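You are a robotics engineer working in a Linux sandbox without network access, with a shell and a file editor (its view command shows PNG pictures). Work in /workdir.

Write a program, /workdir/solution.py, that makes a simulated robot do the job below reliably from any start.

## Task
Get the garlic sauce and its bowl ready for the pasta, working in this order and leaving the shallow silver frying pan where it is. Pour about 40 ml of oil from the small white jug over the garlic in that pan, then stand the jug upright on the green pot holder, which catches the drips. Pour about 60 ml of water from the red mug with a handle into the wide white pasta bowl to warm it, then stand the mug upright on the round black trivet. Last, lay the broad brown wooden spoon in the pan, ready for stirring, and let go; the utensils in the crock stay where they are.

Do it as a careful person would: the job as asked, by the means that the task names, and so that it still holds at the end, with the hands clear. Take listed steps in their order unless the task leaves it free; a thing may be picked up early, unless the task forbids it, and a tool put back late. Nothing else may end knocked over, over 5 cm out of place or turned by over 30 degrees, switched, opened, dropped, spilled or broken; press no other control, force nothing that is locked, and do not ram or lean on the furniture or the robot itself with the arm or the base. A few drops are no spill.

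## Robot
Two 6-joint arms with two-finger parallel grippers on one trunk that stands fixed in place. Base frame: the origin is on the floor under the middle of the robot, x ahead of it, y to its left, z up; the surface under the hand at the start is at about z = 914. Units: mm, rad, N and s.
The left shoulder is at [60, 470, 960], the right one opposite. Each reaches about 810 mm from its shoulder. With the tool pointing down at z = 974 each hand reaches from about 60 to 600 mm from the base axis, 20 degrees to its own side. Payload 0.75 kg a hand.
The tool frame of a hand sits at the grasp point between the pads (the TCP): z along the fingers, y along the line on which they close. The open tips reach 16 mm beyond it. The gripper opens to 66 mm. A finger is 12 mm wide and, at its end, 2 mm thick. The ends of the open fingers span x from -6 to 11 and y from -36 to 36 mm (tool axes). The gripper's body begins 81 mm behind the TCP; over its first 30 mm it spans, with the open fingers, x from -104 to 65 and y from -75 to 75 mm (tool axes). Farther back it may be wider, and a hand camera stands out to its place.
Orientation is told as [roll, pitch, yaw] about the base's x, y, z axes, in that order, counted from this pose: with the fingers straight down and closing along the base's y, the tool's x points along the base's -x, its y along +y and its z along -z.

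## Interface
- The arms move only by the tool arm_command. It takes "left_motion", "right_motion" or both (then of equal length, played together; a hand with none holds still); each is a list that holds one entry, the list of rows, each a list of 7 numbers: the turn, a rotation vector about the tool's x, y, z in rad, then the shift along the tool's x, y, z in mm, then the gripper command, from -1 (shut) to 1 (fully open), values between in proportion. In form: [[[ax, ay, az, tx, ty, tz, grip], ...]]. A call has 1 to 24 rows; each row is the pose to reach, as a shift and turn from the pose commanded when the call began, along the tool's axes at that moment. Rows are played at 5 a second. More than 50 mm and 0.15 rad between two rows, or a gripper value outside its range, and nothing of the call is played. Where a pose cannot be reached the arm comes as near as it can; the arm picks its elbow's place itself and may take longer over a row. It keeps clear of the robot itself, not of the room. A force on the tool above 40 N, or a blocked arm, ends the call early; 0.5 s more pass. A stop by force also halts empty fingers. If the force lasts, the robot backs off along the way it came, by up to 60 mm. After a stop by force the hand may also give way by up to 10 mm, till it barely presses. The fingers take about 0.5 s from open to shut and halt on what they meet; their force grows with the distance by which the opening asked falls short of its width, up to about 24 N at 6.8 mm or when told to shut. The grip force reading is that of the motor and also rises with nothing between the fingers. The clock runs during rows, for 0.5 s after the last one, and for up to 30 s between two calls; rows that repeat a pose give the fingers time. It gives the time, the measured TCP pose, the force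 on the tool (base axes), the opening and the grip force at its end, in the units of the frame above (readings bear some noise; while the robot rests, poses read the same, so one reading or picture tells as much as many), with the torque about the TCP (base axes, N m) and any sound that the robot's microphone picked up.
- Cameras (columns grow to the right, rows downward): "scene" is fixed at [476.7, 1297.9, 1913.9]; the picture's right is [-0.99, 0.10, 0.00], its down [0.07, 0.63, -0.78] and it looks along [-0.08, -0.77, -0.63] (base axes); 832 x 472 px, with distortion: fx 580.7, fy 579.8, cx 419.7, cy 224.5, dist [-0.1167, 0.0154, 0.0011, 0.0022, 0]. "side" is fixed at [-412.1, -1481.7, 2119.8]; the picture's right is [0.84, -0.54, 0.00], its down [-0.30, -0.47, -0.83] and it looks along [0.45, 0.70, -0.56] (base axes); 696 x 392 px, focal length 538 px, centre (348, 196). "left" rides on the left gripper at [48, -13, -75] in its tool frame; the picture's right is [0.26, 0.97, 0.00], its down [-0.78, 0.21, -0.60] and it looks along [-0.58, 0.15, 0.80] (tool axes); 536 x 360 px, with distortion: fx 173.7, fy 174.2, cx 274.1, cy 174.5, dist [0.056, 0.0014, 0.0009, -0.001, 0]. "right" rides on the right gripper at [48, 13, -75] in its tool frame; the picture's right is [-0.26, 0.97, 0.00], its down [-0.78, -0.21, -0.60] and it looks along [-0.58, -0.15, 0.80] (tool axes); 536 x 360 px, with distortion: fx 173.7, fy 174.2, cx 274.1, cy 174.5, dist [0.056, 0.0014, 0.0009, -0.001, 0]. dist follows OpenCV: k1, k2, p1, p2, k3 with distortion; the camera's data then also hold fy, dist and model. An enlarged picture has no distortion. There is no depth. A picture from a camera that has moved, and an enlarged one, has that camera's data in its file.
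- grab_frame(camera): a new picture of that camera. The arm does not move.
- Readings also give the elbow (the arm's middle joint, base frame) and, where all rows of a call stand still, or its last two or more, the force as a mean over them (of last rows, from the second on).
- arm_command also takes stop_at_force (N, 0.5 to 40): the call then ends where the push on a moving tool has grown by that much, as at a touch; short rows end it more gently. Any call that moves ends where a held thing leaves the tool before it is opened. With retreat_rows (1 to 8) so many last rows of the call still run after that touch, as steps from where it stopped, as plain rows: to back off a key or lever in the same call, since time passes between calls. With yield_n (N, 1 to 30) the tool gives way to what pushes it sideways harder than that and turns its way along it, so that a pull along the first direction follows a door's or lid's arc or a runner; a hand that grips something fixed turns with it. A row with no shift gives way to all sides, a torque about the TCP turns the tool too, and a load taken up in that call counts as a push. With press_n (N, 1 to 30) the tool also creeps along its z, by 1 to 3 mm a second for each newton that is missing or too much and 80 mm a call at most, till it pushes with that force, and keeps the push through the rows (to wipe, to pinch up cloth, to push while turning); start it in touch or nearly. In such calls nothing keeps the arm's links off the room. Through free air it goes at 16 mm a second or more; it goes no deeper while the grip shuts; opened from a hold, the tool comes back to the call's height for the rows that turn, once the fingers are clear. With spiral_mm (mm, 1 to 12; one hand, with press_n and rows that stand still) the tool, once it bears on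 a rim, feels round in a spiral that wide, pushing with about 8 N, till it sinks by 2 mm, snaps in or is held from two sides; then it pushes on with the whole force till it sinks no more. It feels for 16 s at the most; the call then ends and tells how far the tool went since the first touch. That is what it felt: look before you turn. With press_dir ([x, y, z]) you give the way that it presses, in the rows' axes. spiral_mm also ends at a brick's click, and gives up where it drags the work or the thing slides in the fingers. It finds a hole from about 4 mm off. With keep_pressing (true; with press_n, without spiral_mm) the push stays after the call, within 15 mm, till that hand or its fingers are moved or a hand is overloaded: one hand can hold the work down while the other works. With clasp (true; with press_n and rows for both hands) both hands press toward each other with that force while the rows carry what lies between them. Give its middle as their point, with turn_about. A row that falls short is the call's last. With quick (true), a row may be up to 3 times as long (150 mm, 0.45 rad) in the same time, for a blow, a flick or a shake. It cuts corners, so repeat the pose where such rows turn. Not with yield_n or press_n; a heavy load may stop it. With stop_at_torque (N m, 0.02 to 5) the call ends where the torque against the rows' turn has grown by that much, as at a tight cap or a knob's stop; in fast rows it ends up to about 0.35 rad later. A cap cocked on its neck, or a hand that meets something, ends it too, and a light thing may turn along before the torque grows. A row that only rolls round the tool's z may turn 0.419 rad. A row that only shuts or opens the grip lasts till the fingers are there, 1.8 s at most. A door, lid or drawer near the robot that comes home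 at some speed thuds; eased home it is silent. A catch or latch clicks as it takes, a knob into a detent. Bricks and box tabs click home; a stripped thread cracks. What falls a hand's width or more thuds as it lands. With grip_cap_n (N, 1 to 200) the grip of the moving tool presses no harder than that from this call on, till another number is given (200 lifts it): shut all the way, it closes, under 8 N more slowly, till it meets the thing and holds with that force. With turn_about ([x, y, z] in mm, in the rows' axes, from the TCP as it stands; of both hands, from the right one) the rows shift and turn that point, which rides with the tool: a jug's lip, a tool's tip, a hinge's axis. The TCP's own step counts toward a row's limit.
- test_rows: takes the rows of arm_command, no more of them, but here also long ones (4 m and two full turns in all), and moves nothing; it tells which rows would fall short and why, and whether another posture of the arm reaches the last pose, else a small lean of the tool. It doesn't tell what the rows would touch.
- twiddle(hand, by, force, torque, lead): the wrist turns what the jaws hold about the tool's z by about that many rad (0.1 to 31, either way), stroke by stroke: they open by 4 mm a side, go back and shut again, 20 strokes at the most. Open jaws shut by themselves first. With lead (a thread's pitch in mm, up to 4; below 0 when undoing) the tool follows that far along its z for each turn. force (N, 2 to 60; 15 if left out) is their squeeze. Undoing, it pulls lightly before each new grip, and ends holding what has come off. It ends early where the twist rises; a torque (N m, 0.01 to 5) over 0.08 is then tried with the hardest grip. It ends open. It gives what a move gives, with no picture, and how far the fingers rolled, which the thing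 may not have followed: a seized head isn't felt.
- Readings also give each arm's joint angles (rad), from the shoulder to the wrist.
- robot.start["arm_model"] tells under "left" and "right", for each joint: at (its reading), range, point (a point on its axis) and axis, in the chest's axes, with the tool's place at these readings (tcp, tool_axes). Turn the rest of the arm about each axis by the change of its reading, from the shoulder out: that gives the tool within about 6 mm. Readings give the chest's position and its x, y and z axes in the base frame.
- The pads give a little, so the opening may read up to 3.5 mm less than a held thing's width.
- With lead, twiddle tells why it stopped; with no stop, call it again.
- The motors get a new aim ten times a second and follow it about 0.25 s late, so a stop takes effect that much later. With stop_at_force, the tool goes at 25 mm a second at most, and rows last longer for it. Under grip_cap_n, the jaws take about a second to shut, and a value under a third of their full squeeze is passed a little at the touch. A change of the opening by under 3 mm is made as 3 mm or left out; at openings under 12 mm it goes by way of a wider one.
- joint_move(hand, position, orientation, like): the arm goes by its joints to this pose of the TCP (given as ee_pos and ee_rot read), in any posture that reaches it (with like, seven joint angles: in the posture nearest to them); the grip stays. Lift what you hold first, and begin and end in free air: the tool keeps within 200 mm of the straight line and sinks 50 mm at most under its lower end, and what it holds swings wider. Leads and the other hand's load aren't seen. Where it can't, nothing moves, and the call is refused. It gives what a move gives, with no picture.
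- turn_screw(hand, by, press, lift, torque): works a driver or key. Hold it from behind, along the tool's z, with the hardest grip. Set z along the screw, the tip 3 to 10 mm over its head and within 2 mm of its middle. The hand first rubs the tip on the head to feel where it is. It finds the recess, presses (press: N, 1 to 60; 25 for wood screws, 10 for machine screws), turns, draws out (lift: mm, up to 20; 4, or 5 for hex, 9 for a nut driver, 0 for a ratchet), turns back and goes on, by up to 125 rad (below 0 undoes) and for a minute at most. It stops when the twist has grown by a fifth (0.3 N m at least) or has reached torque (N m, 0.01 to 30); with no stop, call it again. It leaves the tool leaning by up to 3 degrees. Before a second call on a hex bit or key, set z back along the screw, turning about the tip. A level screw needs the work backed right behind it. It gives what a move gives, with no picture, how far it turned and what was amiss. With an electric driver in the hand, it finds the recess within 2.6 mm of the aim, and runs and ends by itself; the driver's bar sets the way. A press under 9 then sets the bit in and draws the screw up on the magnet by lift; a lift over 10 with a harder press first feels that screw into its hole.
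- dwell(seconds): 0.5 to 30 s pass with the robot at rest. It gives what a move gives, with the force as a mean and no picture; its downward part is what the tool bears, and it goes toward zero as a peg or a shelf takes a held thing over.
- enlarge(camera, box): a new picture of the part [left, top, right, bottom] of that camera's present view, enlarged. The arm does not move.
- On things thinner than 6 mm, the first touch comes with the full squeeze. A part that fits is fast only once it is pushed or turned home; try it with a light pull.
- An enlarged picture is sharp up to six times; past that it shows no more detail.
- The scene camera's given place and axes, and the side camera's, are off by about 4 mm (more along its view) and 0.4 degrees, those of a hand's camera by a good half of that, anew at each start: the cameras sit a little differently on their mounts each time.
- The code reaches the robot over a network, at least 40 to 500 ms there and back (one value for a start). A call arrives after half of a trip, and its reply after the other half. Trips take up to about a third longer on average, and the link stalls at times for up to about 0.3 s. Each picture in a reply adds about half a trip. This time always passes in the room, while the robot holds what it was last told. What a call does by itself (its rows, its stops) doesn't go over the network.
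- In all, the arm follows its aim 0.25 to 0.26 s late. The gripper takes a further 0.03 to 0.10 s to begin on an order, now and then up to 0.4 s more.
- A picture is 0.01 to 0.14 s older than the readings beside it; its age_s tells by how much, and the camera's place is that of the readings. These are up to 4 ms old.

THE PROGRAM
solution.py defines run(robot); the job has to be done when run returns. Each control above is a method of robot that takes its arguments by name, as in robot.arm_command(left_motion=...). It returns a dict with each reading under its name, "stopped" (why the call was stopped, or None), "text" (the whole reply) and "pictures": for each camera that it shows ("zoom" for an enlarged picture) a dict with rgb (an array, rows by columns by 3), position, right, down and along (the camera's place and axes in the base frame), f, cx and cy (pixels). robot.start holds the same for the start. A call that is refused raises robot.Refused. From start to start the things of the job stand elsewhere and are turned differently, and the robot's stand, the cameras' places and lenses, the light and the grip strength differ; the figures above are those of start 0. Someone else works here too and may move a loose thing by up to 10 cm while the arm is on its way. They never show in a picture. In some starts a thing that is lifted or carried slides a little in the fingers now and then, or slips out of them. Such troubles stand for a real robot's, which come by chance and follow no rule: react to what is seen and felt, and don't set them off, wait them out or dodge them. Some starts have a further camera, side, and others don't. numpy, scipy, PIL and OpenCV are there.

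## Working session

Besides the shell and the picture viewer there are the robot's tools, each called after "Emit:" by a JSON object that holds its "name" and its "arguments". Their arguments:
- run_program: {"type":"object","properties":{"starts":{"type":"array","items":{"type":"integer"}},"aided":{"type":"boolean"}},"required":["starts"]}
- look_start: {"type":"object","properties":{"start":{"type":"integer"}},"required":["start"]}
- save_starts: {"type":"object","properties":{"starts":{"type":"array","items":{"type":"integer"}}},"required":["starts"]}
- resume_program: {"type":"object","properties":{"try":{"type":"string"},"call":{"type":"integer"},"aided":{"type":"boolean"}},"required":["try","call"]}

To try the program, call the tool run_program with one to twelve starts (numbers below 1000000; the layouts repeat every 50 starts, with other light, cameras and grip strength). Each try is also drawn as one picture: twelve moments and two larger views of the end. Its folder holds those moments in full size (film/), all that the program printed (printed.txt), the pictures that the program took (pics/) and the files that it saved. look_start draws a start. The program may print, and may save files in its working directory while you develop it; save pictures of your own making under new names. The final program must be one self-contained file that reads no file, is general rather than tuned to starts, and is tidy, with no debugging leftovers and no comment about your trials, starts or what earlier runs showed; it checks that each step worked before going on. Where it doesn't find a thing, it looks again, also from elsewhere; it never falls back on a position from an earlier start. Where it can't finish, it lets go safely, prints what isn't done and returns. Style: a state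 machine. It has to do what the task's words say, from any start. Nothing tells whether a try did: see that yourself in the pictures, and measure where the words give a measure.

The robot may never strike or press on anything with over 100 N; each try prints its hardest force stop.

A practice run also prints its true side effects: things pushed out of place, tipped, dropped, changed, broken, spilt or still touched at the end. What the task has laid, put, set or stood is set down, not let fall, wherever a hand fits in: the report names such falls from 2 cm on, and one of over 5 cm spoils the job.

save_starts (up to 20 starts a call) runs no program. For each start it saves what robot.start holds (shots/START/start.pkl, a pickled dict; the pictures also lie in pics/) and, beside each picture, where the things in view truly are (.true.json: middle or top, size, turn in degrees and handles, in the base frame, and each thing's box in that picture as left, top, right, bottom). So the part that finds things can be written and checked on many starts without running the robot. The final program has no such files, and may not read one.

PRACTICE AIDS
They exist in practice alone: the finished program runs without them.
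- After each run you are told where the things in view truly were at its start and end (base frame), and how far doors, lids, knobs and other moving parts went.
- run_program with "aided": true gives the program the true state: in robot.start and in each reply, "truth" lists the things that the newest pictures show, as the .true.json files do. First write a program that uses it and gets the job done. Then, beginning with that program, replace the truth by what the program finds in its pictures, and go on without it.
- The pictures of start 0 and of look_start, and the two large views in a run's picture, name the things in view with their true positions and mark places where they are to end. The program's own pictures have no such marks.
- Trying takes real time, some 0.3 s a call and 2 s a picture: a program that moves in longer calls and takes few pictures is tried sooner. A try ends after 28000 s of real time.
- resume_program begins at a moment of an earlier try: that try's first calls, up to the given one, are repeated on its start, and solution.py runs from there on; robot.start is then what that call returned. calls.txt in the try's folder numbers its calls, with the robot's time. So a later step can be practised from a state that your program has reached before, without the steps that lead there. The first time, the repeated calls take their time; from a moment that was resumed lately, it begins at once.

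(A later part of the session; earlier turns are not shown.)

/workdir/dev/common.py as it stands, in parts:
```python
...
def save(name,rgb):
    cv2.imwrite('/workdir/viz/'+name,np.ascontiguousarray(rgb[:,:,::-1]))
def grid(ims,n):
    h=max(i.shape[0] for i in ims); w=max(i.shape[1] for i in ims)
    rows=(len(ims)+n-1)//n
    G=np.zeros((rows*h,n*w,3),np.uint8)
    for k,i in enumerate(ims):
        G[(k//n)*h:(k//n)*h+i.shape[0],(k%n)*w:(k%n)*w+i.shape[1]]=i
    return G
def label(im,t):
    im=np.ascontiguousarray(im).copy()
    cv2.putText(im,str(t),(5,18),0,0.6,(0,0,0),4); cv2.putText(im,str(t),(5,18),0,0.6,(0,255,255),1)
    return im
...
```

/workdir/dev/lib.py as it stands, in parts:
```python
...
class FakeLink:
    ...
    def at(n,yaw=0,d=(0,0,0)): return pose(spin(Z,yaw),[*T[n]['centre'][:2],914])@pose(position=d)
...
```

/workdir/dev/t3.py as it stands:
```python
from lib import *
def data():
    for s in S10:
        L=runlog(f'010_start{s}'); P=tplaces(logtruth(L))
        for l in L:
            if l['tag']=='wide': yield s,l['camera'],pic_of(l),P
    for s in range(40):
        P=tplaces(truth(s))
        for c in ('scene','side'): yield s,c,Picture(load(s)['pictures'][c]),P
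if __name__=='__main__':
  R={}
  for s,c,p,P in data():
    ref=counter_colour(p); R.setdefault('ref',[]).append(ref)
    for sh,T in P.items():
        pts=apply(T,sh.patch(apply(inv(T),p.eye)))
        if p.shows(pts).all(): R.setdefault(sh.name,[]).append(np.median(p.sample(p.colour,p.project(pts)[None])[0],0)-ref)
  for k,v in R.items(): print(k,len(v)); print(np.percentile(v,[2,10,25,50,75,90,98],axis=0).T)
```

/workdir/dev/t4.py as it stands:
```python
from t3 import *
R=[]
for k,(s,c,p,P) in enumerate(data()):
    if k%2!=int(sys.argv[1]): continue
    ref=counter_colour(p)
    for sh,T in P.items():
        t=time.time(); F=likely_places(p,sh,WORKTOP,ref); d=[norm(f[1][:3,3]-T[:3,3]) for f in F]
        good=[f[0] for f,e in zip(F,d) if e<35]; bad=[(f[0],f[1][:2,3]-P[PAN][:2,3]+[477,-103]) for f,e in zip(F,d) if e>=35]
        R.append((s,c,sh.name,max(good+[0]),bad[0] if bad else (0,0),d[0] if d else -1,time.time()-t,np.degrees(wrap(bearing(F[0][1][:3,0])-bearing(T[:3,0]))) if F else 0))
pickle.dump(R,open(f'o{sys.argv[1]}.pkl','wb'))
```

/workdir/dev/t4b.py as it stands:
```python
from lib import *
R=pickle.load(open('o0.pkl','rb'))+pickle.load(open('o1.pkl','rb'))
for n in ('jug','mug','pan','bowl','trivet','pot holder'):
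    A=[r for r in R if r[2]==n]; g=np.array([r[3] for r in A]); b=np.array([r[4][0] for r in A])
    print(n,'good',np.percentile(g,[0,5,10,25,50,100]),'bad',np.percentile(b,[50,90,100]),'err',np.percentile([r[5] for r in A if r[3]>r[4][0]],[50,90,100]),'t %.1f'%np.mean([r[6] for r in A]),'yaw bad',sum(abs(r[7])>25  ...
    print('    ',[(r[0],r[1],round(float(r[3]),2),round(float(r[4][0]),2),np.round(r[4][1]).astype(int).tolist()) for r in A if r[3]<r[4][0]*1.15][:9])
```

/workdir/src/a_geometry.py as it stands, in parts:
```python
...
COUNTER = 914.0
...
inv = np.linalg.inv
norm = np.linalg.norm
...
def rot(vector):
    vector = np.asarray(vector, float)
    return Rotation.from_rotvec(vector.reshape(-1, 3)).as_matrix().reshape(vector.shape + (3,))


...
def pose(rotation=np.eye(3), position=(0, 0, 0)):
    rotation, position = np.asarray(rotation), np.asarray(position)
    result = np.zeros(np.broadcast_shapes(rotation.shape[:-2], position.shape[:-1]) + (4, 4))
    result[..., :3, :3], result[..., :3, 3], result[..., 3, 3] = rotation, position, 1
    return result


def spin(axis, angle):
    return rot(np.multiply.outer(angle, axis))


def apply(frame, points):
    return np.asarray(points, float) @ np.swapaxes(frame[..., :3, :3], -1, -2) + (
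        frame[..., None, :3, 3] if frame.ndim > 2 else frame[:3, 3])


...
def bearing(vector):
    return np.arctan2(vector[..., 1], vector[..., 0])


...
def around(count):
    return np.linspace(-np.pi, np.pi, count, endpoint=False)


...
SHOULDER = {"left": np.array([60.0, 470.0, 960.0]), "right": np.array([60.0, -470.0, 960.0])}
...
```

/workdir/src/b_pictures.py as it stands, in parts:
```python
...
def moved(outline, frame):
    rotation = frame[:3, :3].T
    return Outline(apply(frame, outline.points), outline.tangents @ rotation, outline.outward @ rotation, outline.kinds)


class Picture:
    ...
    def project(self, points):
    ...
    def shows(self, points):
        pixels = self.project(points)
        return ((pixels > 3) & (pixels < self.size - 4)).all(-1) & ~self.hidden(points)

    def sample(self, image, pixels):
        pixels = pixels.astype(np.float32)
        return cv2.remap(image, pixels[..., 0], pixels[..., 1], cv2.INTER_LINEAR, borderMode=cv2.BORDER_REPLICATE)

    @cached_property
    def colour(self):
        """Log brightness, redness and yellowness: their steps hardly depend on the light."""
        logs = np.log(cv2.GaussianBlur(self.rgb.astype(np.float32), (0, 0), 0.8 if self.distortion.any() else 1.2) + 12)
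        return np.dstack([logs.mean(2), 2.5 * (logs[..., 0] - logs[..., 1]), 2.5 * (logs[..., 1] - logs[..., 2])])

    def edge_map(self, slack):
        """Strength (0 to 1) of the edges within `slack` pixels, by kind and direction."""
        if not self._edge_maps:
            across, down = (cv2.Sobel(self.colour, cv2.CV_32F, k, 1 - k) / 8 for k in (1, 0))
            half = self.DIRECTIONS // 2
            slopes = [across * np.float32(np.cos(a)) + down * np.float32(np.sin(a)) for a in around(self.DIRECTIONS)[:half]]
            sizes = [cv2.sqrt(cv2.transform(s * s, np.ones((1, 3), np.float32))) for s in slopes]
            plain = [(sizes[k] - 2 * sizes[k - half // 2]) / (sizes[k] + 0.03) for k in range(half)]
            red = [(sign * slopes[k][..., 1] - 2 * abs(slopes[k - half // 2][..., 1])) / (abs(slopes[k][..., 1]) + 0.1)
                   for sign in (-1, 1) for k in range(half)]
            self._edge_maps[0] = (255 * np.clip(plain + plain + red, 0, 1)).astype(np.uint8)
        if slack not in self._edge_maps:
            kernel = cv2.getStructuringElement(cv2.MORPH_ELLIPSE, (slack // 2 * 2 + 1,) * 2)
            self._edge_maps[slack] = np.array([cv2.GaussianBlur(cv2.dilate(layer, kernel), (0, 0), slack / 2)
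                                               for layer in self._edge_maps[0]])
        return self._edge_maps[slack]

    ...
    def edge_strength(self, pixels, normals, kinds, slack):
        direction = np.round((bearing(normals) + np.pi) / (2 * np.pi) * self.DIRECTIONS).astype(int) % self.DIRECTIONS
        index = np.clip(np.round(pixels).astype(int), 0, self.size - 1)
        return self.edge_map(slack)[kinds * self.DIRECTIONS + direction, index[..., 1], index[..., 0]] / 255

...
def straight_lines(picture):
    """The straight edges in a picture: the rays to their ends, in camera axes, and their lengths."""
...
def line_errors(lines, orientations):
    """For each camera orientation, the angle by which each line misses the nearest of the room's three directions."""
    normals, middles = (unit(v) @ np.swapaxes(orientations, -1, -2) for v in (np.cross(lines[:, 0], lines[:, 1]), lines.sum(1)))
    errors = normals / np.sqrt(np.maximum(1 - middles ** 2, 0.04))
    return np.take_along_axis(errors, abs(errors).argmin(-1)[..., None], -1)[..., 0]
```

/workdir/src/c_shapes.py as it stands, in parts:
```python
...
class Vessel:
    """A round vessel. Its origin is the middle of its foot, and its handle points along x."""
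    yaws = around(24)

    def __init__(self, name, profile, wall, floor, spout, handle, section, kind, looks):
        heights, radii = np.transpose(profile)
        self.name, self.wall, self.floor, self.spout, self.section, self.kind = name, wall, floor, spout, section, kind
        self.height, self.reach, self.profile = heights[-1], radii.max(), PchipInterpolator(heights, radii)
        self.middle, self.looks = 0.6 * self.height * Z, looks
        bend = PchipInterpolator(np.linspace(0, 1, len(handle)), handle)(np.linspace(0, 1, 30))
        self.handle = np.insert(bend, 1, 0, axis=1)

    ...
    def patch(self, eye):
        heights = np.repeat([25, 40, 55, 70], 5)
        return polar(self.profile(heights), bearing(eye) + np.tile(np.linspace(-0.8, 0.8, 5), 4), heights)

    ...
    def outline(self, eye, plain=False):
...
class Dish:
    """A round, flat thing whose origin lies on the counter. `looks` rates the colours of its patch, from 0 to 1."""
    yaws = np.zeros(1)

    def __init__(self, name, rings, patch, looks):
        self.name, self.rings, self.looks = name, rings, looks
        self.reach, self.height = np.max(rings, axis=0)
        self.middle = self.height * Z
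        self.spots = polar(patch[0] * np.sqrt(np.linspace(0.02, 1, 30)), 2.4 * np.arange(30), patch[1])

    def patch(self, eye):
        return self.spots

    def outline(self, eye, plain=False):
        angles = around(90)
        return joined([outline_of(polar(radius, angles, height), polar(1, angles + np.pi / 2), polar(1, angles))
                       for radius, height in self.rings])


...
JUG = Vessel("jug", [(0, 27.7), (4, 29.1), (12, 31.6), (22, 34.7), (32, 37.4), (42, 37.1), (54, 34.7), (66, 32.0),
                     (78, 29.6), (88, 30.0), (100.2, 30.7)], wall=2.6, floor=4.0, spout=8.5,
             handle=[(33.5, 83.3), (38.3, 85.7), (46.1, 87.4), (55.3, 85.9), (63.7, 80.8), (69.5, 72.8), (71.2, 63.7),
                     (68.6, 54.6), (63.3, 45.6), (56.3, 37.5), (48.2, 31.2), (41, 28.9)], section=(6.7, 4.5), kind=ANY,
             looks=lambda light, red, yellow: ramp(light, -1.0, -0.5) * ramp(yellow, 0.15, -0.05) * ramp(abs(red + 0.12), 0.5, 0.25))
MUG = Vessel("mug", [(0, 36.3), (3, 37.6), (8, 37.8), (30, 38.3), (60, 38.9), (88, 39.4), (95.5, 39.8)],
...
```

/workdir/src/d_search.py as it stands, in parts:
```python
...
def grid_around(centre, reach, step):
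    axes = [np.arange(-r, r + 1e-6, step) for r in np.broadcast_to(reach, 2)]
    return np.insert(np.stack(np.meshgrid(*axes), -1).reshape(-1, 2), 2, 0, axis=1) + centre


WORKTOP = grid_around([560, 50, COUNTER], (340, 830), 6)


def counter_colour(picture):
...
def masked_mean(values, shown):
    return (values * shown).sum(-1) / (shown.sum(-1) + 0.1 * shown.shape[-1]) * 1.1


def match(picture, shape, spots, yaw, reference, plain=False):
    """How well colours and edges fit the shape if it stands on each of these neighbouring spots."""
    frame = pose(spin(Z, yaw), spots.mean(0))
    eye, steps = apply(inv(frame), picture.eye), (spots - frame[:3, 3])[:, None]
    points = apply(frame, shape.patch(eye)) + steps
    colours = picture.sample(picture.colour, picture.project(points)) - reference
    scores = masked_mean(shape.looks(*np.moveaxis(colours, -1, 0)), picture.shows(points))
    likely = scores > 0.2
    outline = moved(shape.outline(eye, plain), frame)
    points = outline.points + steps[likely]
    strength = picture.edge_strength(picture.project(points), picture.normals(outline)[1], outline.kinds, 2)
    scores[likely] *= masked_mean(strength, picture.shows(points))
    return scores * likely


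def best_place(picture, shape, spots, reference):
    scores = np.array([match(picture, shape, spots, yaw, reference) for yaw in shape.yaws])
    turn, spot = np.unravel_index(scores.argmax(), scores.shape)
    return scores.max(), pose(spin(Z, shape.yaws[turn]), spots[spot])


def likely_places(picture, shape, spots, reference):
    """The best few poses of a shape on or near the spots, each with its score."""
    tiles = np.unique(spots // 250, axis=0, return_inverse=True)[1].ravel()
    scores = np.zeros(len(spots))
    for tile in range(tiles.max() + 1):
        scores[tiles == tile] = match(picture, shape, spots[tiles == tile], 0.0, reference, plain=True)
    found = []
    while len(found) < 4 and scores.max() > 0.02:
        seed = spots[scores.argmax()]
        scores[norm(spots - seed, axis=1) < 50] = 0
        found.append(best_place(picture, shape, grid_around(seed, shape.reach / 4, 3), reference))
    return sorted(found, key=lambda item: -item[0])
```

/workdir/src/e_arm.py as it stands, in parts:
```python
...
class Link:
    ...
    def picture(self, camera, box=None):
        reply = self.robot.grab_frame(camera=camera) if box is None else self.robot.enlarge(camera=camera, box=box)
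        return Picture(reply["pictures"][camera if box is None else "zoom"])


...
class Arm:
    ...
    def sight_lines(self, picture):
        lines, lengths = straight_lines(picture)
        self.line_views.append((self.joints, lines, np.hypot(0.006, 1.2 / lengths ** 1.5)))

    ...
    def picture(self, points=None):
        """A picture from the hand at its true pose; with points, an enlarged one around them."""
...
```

```bash
cd /workdir/src; python3 - <<'E'
s=open('d_search.py').read()
s=s.replace('''    strength = picture.edge_strength(picture.project(points), picture.normals(outline)[1], outline.kinds, 2)
    scores[likely] *= masked_mean(strength, picture.shows(points))
    return scores * likely
''','''    if not likely.any():
        return 0 * scores
    pixels, normals, shown = picture.project(points), picture.normals(outline)[1], picture.shows(points)
    strength = picture.edge_strength(pixels, normals, outline.kinds, 2 if plain else 1)
    beside = picture.sample(picture.colour, pixels + normals * 12 * picture.focal[0] / norm(eye)) - reference
    scores[likely] *= masked_mean(strength * (1 - 0.7 * shape.looks(*np.moveaxis(beside, -1, 0))), shown)
    return scores * likely
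''')
s=s.replace('''WORKTOP = grid_around([560, 50, COUNTER], (340, 830), 6)

''','''def worktop(side):
    """The spots on the counter and the stove that an arm can work at."""
    spots = grid_around([560, 0, COUNTER], (330, 900), 6)
    return spots[norm((spots - SHOULDER[side])[:, :2], axis=1) < 840]

''')
s=s.replace("shape.reach / 4, 3)","shape.reach / 5, 2.5)")
open('d_search.py','w').write(s)
s=open('b_pictures.py').read()
s+='''def line_spread(lengths):
    return np.hypot(0.006, 1.2 / lengths ** 1.5)


def fixed_camera_turn(picture):
    """The small turn that makes the room's edges run along its three directions."""
    lines, lengths = straight_lines(picture)

    def residuals(scaled):
        misses = 2 * line_errors(lines, rot(0.007 * scaled) @ picture.pose[:3, :3]) / line_spread(lengths)
        return np.r_[0.7 * misses / np.sqrt(1 + misses ** 2 / 2), scaled]

    return 0.007 * least_squares(residuals, np.zeros(3)).x


'''
open('b_pictures.py','w').write(s)
s=open('e_arm.py').read()
s=s.replace("np.hypot(0.006, 1.2 / lengths ** 1.5)","line_spread(lengths)")
open('e_arm.py','w').write(s)
E
cd ../dev; sed -i 's/    ref=counter_colour(p)$/    p.pose=nudged(p.pose,np.r_[fixed_camera_turn(p),0,0,0]); ref=counter_colour(p)/; s/WORKTOP/worktop("right" if sh is PAN else "left")/' t4.py; export OMP_NUM_THREADS=1; python3 t4.py 0 & python3 t4.py 1; wait; python3 t4b.py
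```

```text
jug good [0.   0.   0.   0.   0.18 0.39] bad [0.16 0.2  0.26] err [ 5.34 10.66 24.07] t 0.8 yaw bad 44
     [(55, 'scene', 0.0, 0.15, [775, 162]), (71, 'scene', 0.17, 0.17, [708, 763]), (73, 'scene', 0.0, 0.15, [599, -151]), (80, 'scene', 0.14, 0.14, [310, -74]), (83, 'scene', 0.14, 0.13, [665, 97]), (0, 'scene', 0.0, 0.16, [646, 696]), (1, 'scene', 0.0, 0.18, [502, -49]), (2, 'scene', 0.16, 0.16, [620, 698]), (4, 'scene', 0.13, 0.2, [701, 763])]
mug good [0.11 0.23 0.25 0.28 0.32 0.41] bad [0.05 0.12 0.15] err [ 5.17  9.02 16.59] t 0.3 yaw bad 26
     []
pan good [0.1  0.16 0.18 0.24 0.29 0.45] bad [0.14 0.17 0.2 ] err [ 5.26  9.29 12.84] t 0.4 yaw bad 0
     [(0, 'side', 0.14, 0.13, [425, -162])]
bowl good [0.   0.17 0.29 0.57 0.65 0.73] bad [0.14 0.17 0.29] err [ 4.68 11.48 25.36] t 0.2 yaw bad 0
     [(6, 'scene', 0.0, 0.18, [706, 646]), (15, 'side', 0.0, 0.12, [664, 645]), (20, 'side', 0.0, 0.16, [486, -337]), (32, 'side', 0.11, 0.13, [669, 638])]
trivet good [0.16 0.23 0.25 0.3  0.36 0.54] bad [0.13 0.16 0.19] err [ 3.64  8.55 19.03] t 0.3 yaw bad 0
     [(26, 'side', 0.16, 0.16, [270, 946])]
pot holder good [0.25 0.37 0.39 0.55 0.64 0.79] bad [0.29 0.35 0.38] err [ 5.45 12.73 22.18] t 0.3 yaw bad 90
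     []
```

```bash
cd /workdir/src; sed -i 's/ramp(yellow, 0.15, -0.05)/ramp(yellow, 0.02, -0.13)/' c_shapes.py; cd ../dev; cat > t5.py <<'E'
from t3 import *
G=[]
for k,(s,c,p,P) in enumerate(data()):
    if k>=20 and (c=='side' or k>=60): continue
    u=p.project(apply(P[JUG],JUG.middle)); G.append(label(cv2.resize(cv2.getRectSubPix(p.rgb,(60,56),tuple(u)),None,fx=2.6,fy=2.6,interpolation=cv2.INTER_CUBIC),s))
save('a.png',grid(G,10))
E
python3 t5.py; sed -i 's/for sh,T in P.items():/for sh,T in [i for i in P.items() if len(sys.argv)<3 or i[0].name in sys.argv[2:]]:/' t4.py; sed -i 's/    A=\[r for r in R if r\[2\]==n\];/    if n not in [r[2] for r in R]: continue\n    A=[r for r in R if r[2]==n];/' t4b.py;  export OMP_NUM_THREADS=1; python3 t4.py 0 jug & python3 t4.py 1 jug; wait; python3 t4b.py
```

```text
jug good [0.   0.   0.   0.   0.18 0.42] bad [0.16 0.2  0.26] err [ 6.07 12.34 18.13] t 0.7 yaw bad 48
     [(55, 'scene', 0.0, 0.16, [775, 162]), (71, 'scene', 0.17, 0.17, [708, 763]), (73, 'scene', 0.0, 0.15, [642, 684]), (80, 'scene', 0.0, 0.15, [622, 805]), (83, 'scene', 0.15, 0.13, [663, 98]), (0, 'scene', 0.0, 0.16, [646, 696]), (1, 'scene', 0.0, 0.16, [505, -44]), (2, 'scene', 0.15, 0.18, [620, 698]), (4, 'scene', 0.14, 0.2, [701, 763])]
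```

View /workdir/viz/a.png

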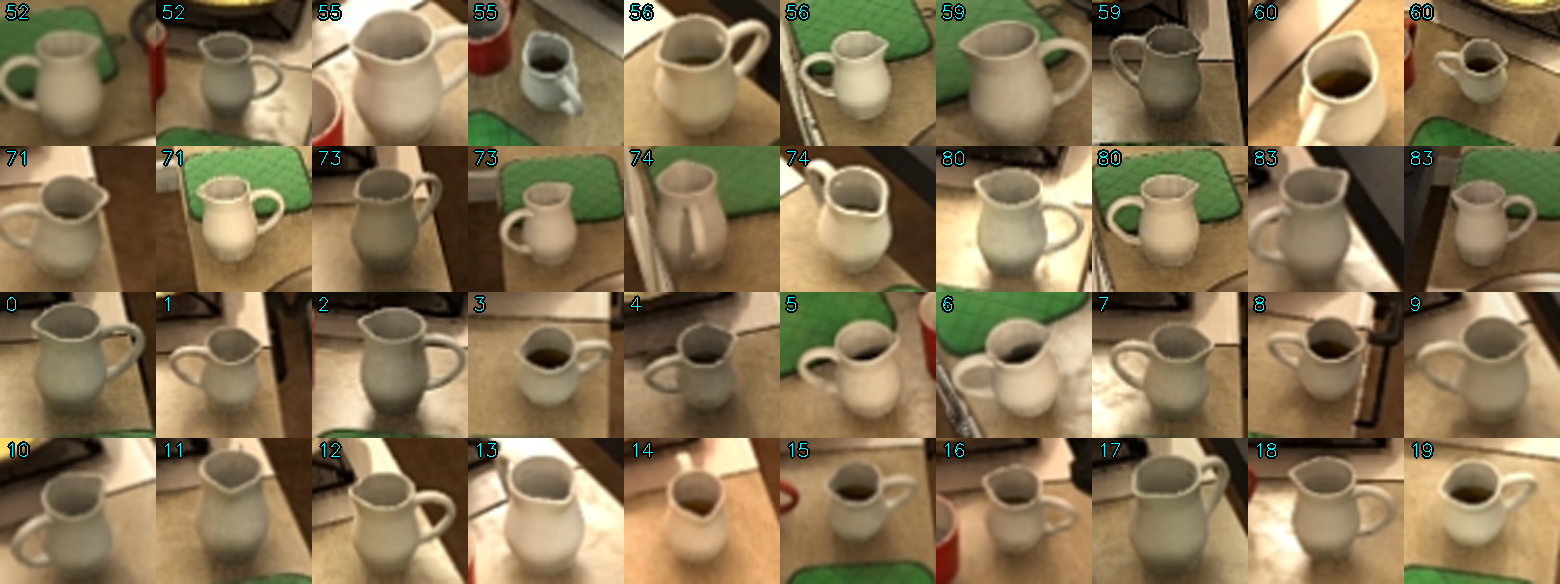

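```bash
cd /workdir/src; sed -i 's/ramp(yellow, 0.02, -0.13)/ramp(yellow, 0.15, -0.05)/' c_shapes.py; python3 - <<'E'
s=open('d_search.py').read()
i=s.index('def match'); j=s.index('def best_place')
s=s[:i]+'''def match(picture, shape, spots, yaw, reference, plain=False):
    """How well colours and edges fit the shape if it stands on each of these neighbouring spots."""
    frame = pose(spin(Z, yaw), spots.mean(0))
    eye, steps = apply(inv(frame), picture.eye), (spots - frame[:3, 3])[:, None]

    def looks(pixels):
        return shape.looks(*np.moveaxis(picture.sample(picture.colour, pixels) - reference, -1, 0))

    points = apply(frame, shape.patch(eye)) + steps
    pixels = picture.project(points)
    texture = picture.sample(picture.texture, pixels) if shape.smooth else 0
    scores = masked_mean(looks(pixels) * (1 - texture), picture.shows(points))
    likely = scores > 0.2
    if likely.any():
        outline = moved(shape.outline(eye, plain), frame)
        points, normals = outline.points + steps[likely], picture.normals(outline)[1]
        pixels = picture.project(points)
        strength = picture.edge_strength(pixels, normals, outline.kinds, 2 if plain else 1)
        if shape.stands_out:
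            strength *= 1 - 0.7 * looks(pixels + normals * 12 * picture.focal[0] / norm(eye))
        scores[likely] *= masked_mean(strength, picture.shows(points))
    return scores * likely


'''+s[j:]
open('d_search.py','w').write(s)
s=open('b_pictures.py').read()
s=s.replace('''    def edge_map(self''','''    @cached_property
    def texture(self):
        slopes = np.dstack([cv2.Sobel(self.colour, cv2.CV_32F, k, 1 - k) / 8 for k in (0, 1)])
        return cv2.GaussianBlur(np.clip(norm(slopes, axis=2) / 0.15 - 0.15, 0, 1), (0, 0), 1)

    def edge_map(self''')
open('b_pictures.py','w').write(s)
s=open('c_shapes.py').read()
s=s.replace("    yaws = around(24)\n","    yaws, smooth, stands_out = around(24), True, False\n").replace("    yaws = np.zeros(1)\n","    yaws, smooth, stands_out = np.zeros(1), False, True\n")
open('c_shapes.py','w').write(s)
E
cd ../dev; export OMP_NUM_THREADS=1; python3 t4.py 0 jug mug & python3 t4.py 1 jug mug; wait; python3 t4b.py
```

```text
jug good [0.   0.15 0.18 0.21 0.23 0.4 ] bad [0.18 0.23 0.28] err [ 6.35 10.58 21.54] t 0.7 yaw bad 26
     [(73, 'scene', 0.21, 0.24, [641, 684]), (0, 'scene', 0.23, 0.25, [646, 696]), (1, 'scene', 0.19, 0.18, [641, 675]), (2, 'scene', 0.25, 0.23, [623, 698]), (3, 'scene', 0.26, 0.27, [692, 761]), (4, 'scene', 0.2, 0.24, [697, 764]), (7, 'scene', 0.21, 0.19, [635, 685]), (10, 'scene', 0.23, 0.22, [763, 630]), (11, 'scene', 0.17, 0.21, [660, 694])]
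mug good [0.   0.   0.   0.06 0.08 0.18] bad [0.   0.   0.05] err [ 5.33 10.89 15.79] t 0.2 yaw bad 18
     []
```

```bash
cd /workdir/src; python3 - <<'E'
s=open('d_search.py').read()
s=s.replace('''        scores[likely] *= masked_mean(strength, picture.shows(points))
''','''        scores[likely] *= all_round(strength, picture.shows(points), normals)
''')
s=s.replace('''def match(''','''def all_round(strength, shown, normals):
    """A mean of edge strengths that is high only if the edges show on all sides."""
    sectors = np.eye(8)[np.round(bearing(normals) / (np.pi / 4)).astype(int) % 8]
    means = ((strength * shown) @ sectors + 0.4) / (shown @ sectors + 2)
    return np.exp(np.log(means).mean(-1))


def match(''')
s=s.replace('''    texture = picture.sample(picture.texture, pixels) if shape.smooth else 0
    scores = masked_mean(looks(pixels) * (1 - texture), picture.shows(points))''','''    scores = masked_mean(looks(pixels), picture.shows(points))''')
open('d_search.py','w').write(s)
s=open('b_pictures.py').read()
i=s.index('    @cached_property\n    def texture'); j=s.index('    def edge_map'); s=s[:i]+s[j:]
open('b_pictures.py','w').write(s)
s=open('c_shapes.py').read()
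s=s.replace("yaws, smooth, stands_out = around(24), True, False","yaws, stands_out = around(24), False").replace("yaws, smooth, stands_out = np.zeros(1), False, True","yaws, stands_out = np.zeros(1), True")
open('c_shapes.py','w').write(s)
E
cd ../dev; export OMP_NUM_THREADS=1; python3 t4.py 0 & python3 t4.py 1 ; wait; python3 t4b.py
```

```text
jug good [0.   0.19 0.23 0.26 0.29 0.48] bad [0.22 0.27 0.33] err [ 5.39  9.43 20.54] t 0.8 yaw bad 19
     [(71, 'scene', 0.27, 0.24, [708, 763]), (73, 'scene', 0.26, 0.25, [641, 684]), (0, 'scene', 0.28, 0.26, [704, 788]), (1, 'scene', 0.26, 0.23, [701, 774]), (3, 'scene', 0.36, 0.33, [696, 759]), (4, 'scene', 0.24, 0.29, [701, 760]), (10, 'scene', 0.25, 0.24, [664, 658]), (11, 'scene', 0.0, 0.21, [660, 694]), (12, 'scene', 0.27, 0.25, [613, 163])]
mug good [0.08 0.21 0.23 0.26 0.29 0.38] bad [0.03 0.07 0.14] err [ 5.41 10.15 19.94] t 0.3 yaw bad 21
     []
pan good [0.08 0.12 0.15 0.21 0.26 0.41] bad [0.12 0.16 0.18] err [ 4.99  9.07 31.8 ] t 0.4 yaw bad 0
     [(21, 'scene', 0.08, 0.1, [754, -835]), (0, 'side', 0.12, 0.11, [439, -97]), (13, 'side', 0.13, 0.12, [435, -154]), (14, 'side', 0.12, 0.11, [427, -152]), (22, 'side', 0.08, 0.08, [429, -142]), (35, 'side', 0.1, 0.09, [259, -741])]
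bowl good [0.   0.12 0.23 0.45 0.57 0.64] bad [0.11 0.16 0.22] err [ 4.82 13.08 25.22] t 0.2 yaw bad 0
     [(5, 'scene', 0.12, 0.12, [703, 638]), (6, 'scene', 0.0, 0.13, [706, 641]), (15, 'side', 0.0, 0.08, [676, 700]), (20, 'side', 0.0, 0.14, [473, -320]), (32, 'side', 0.1, 0.1, [664, 705])]
trivet good [0.1  0.16 0.17 0.24 0.32 0.49] bad [0.1  0.12 0.14] err [ 3.54  8.67 19.03] t 0.3 yaw bad 0
     [(26, 'side', 0.1, 0.13, [270, 944])]
pot holder good [0.15 0.21 0.23 0.31 0.34 0.38] bad [0.19 0.2  0.22] err [ 5.68 15.17 24.7 ] t 0.3 yaw bad 90
     [(52, 'scene', 0.15, 0.14, [394, 398]), (9, 'side', 0.21, 0.2, [409, 388])]
```

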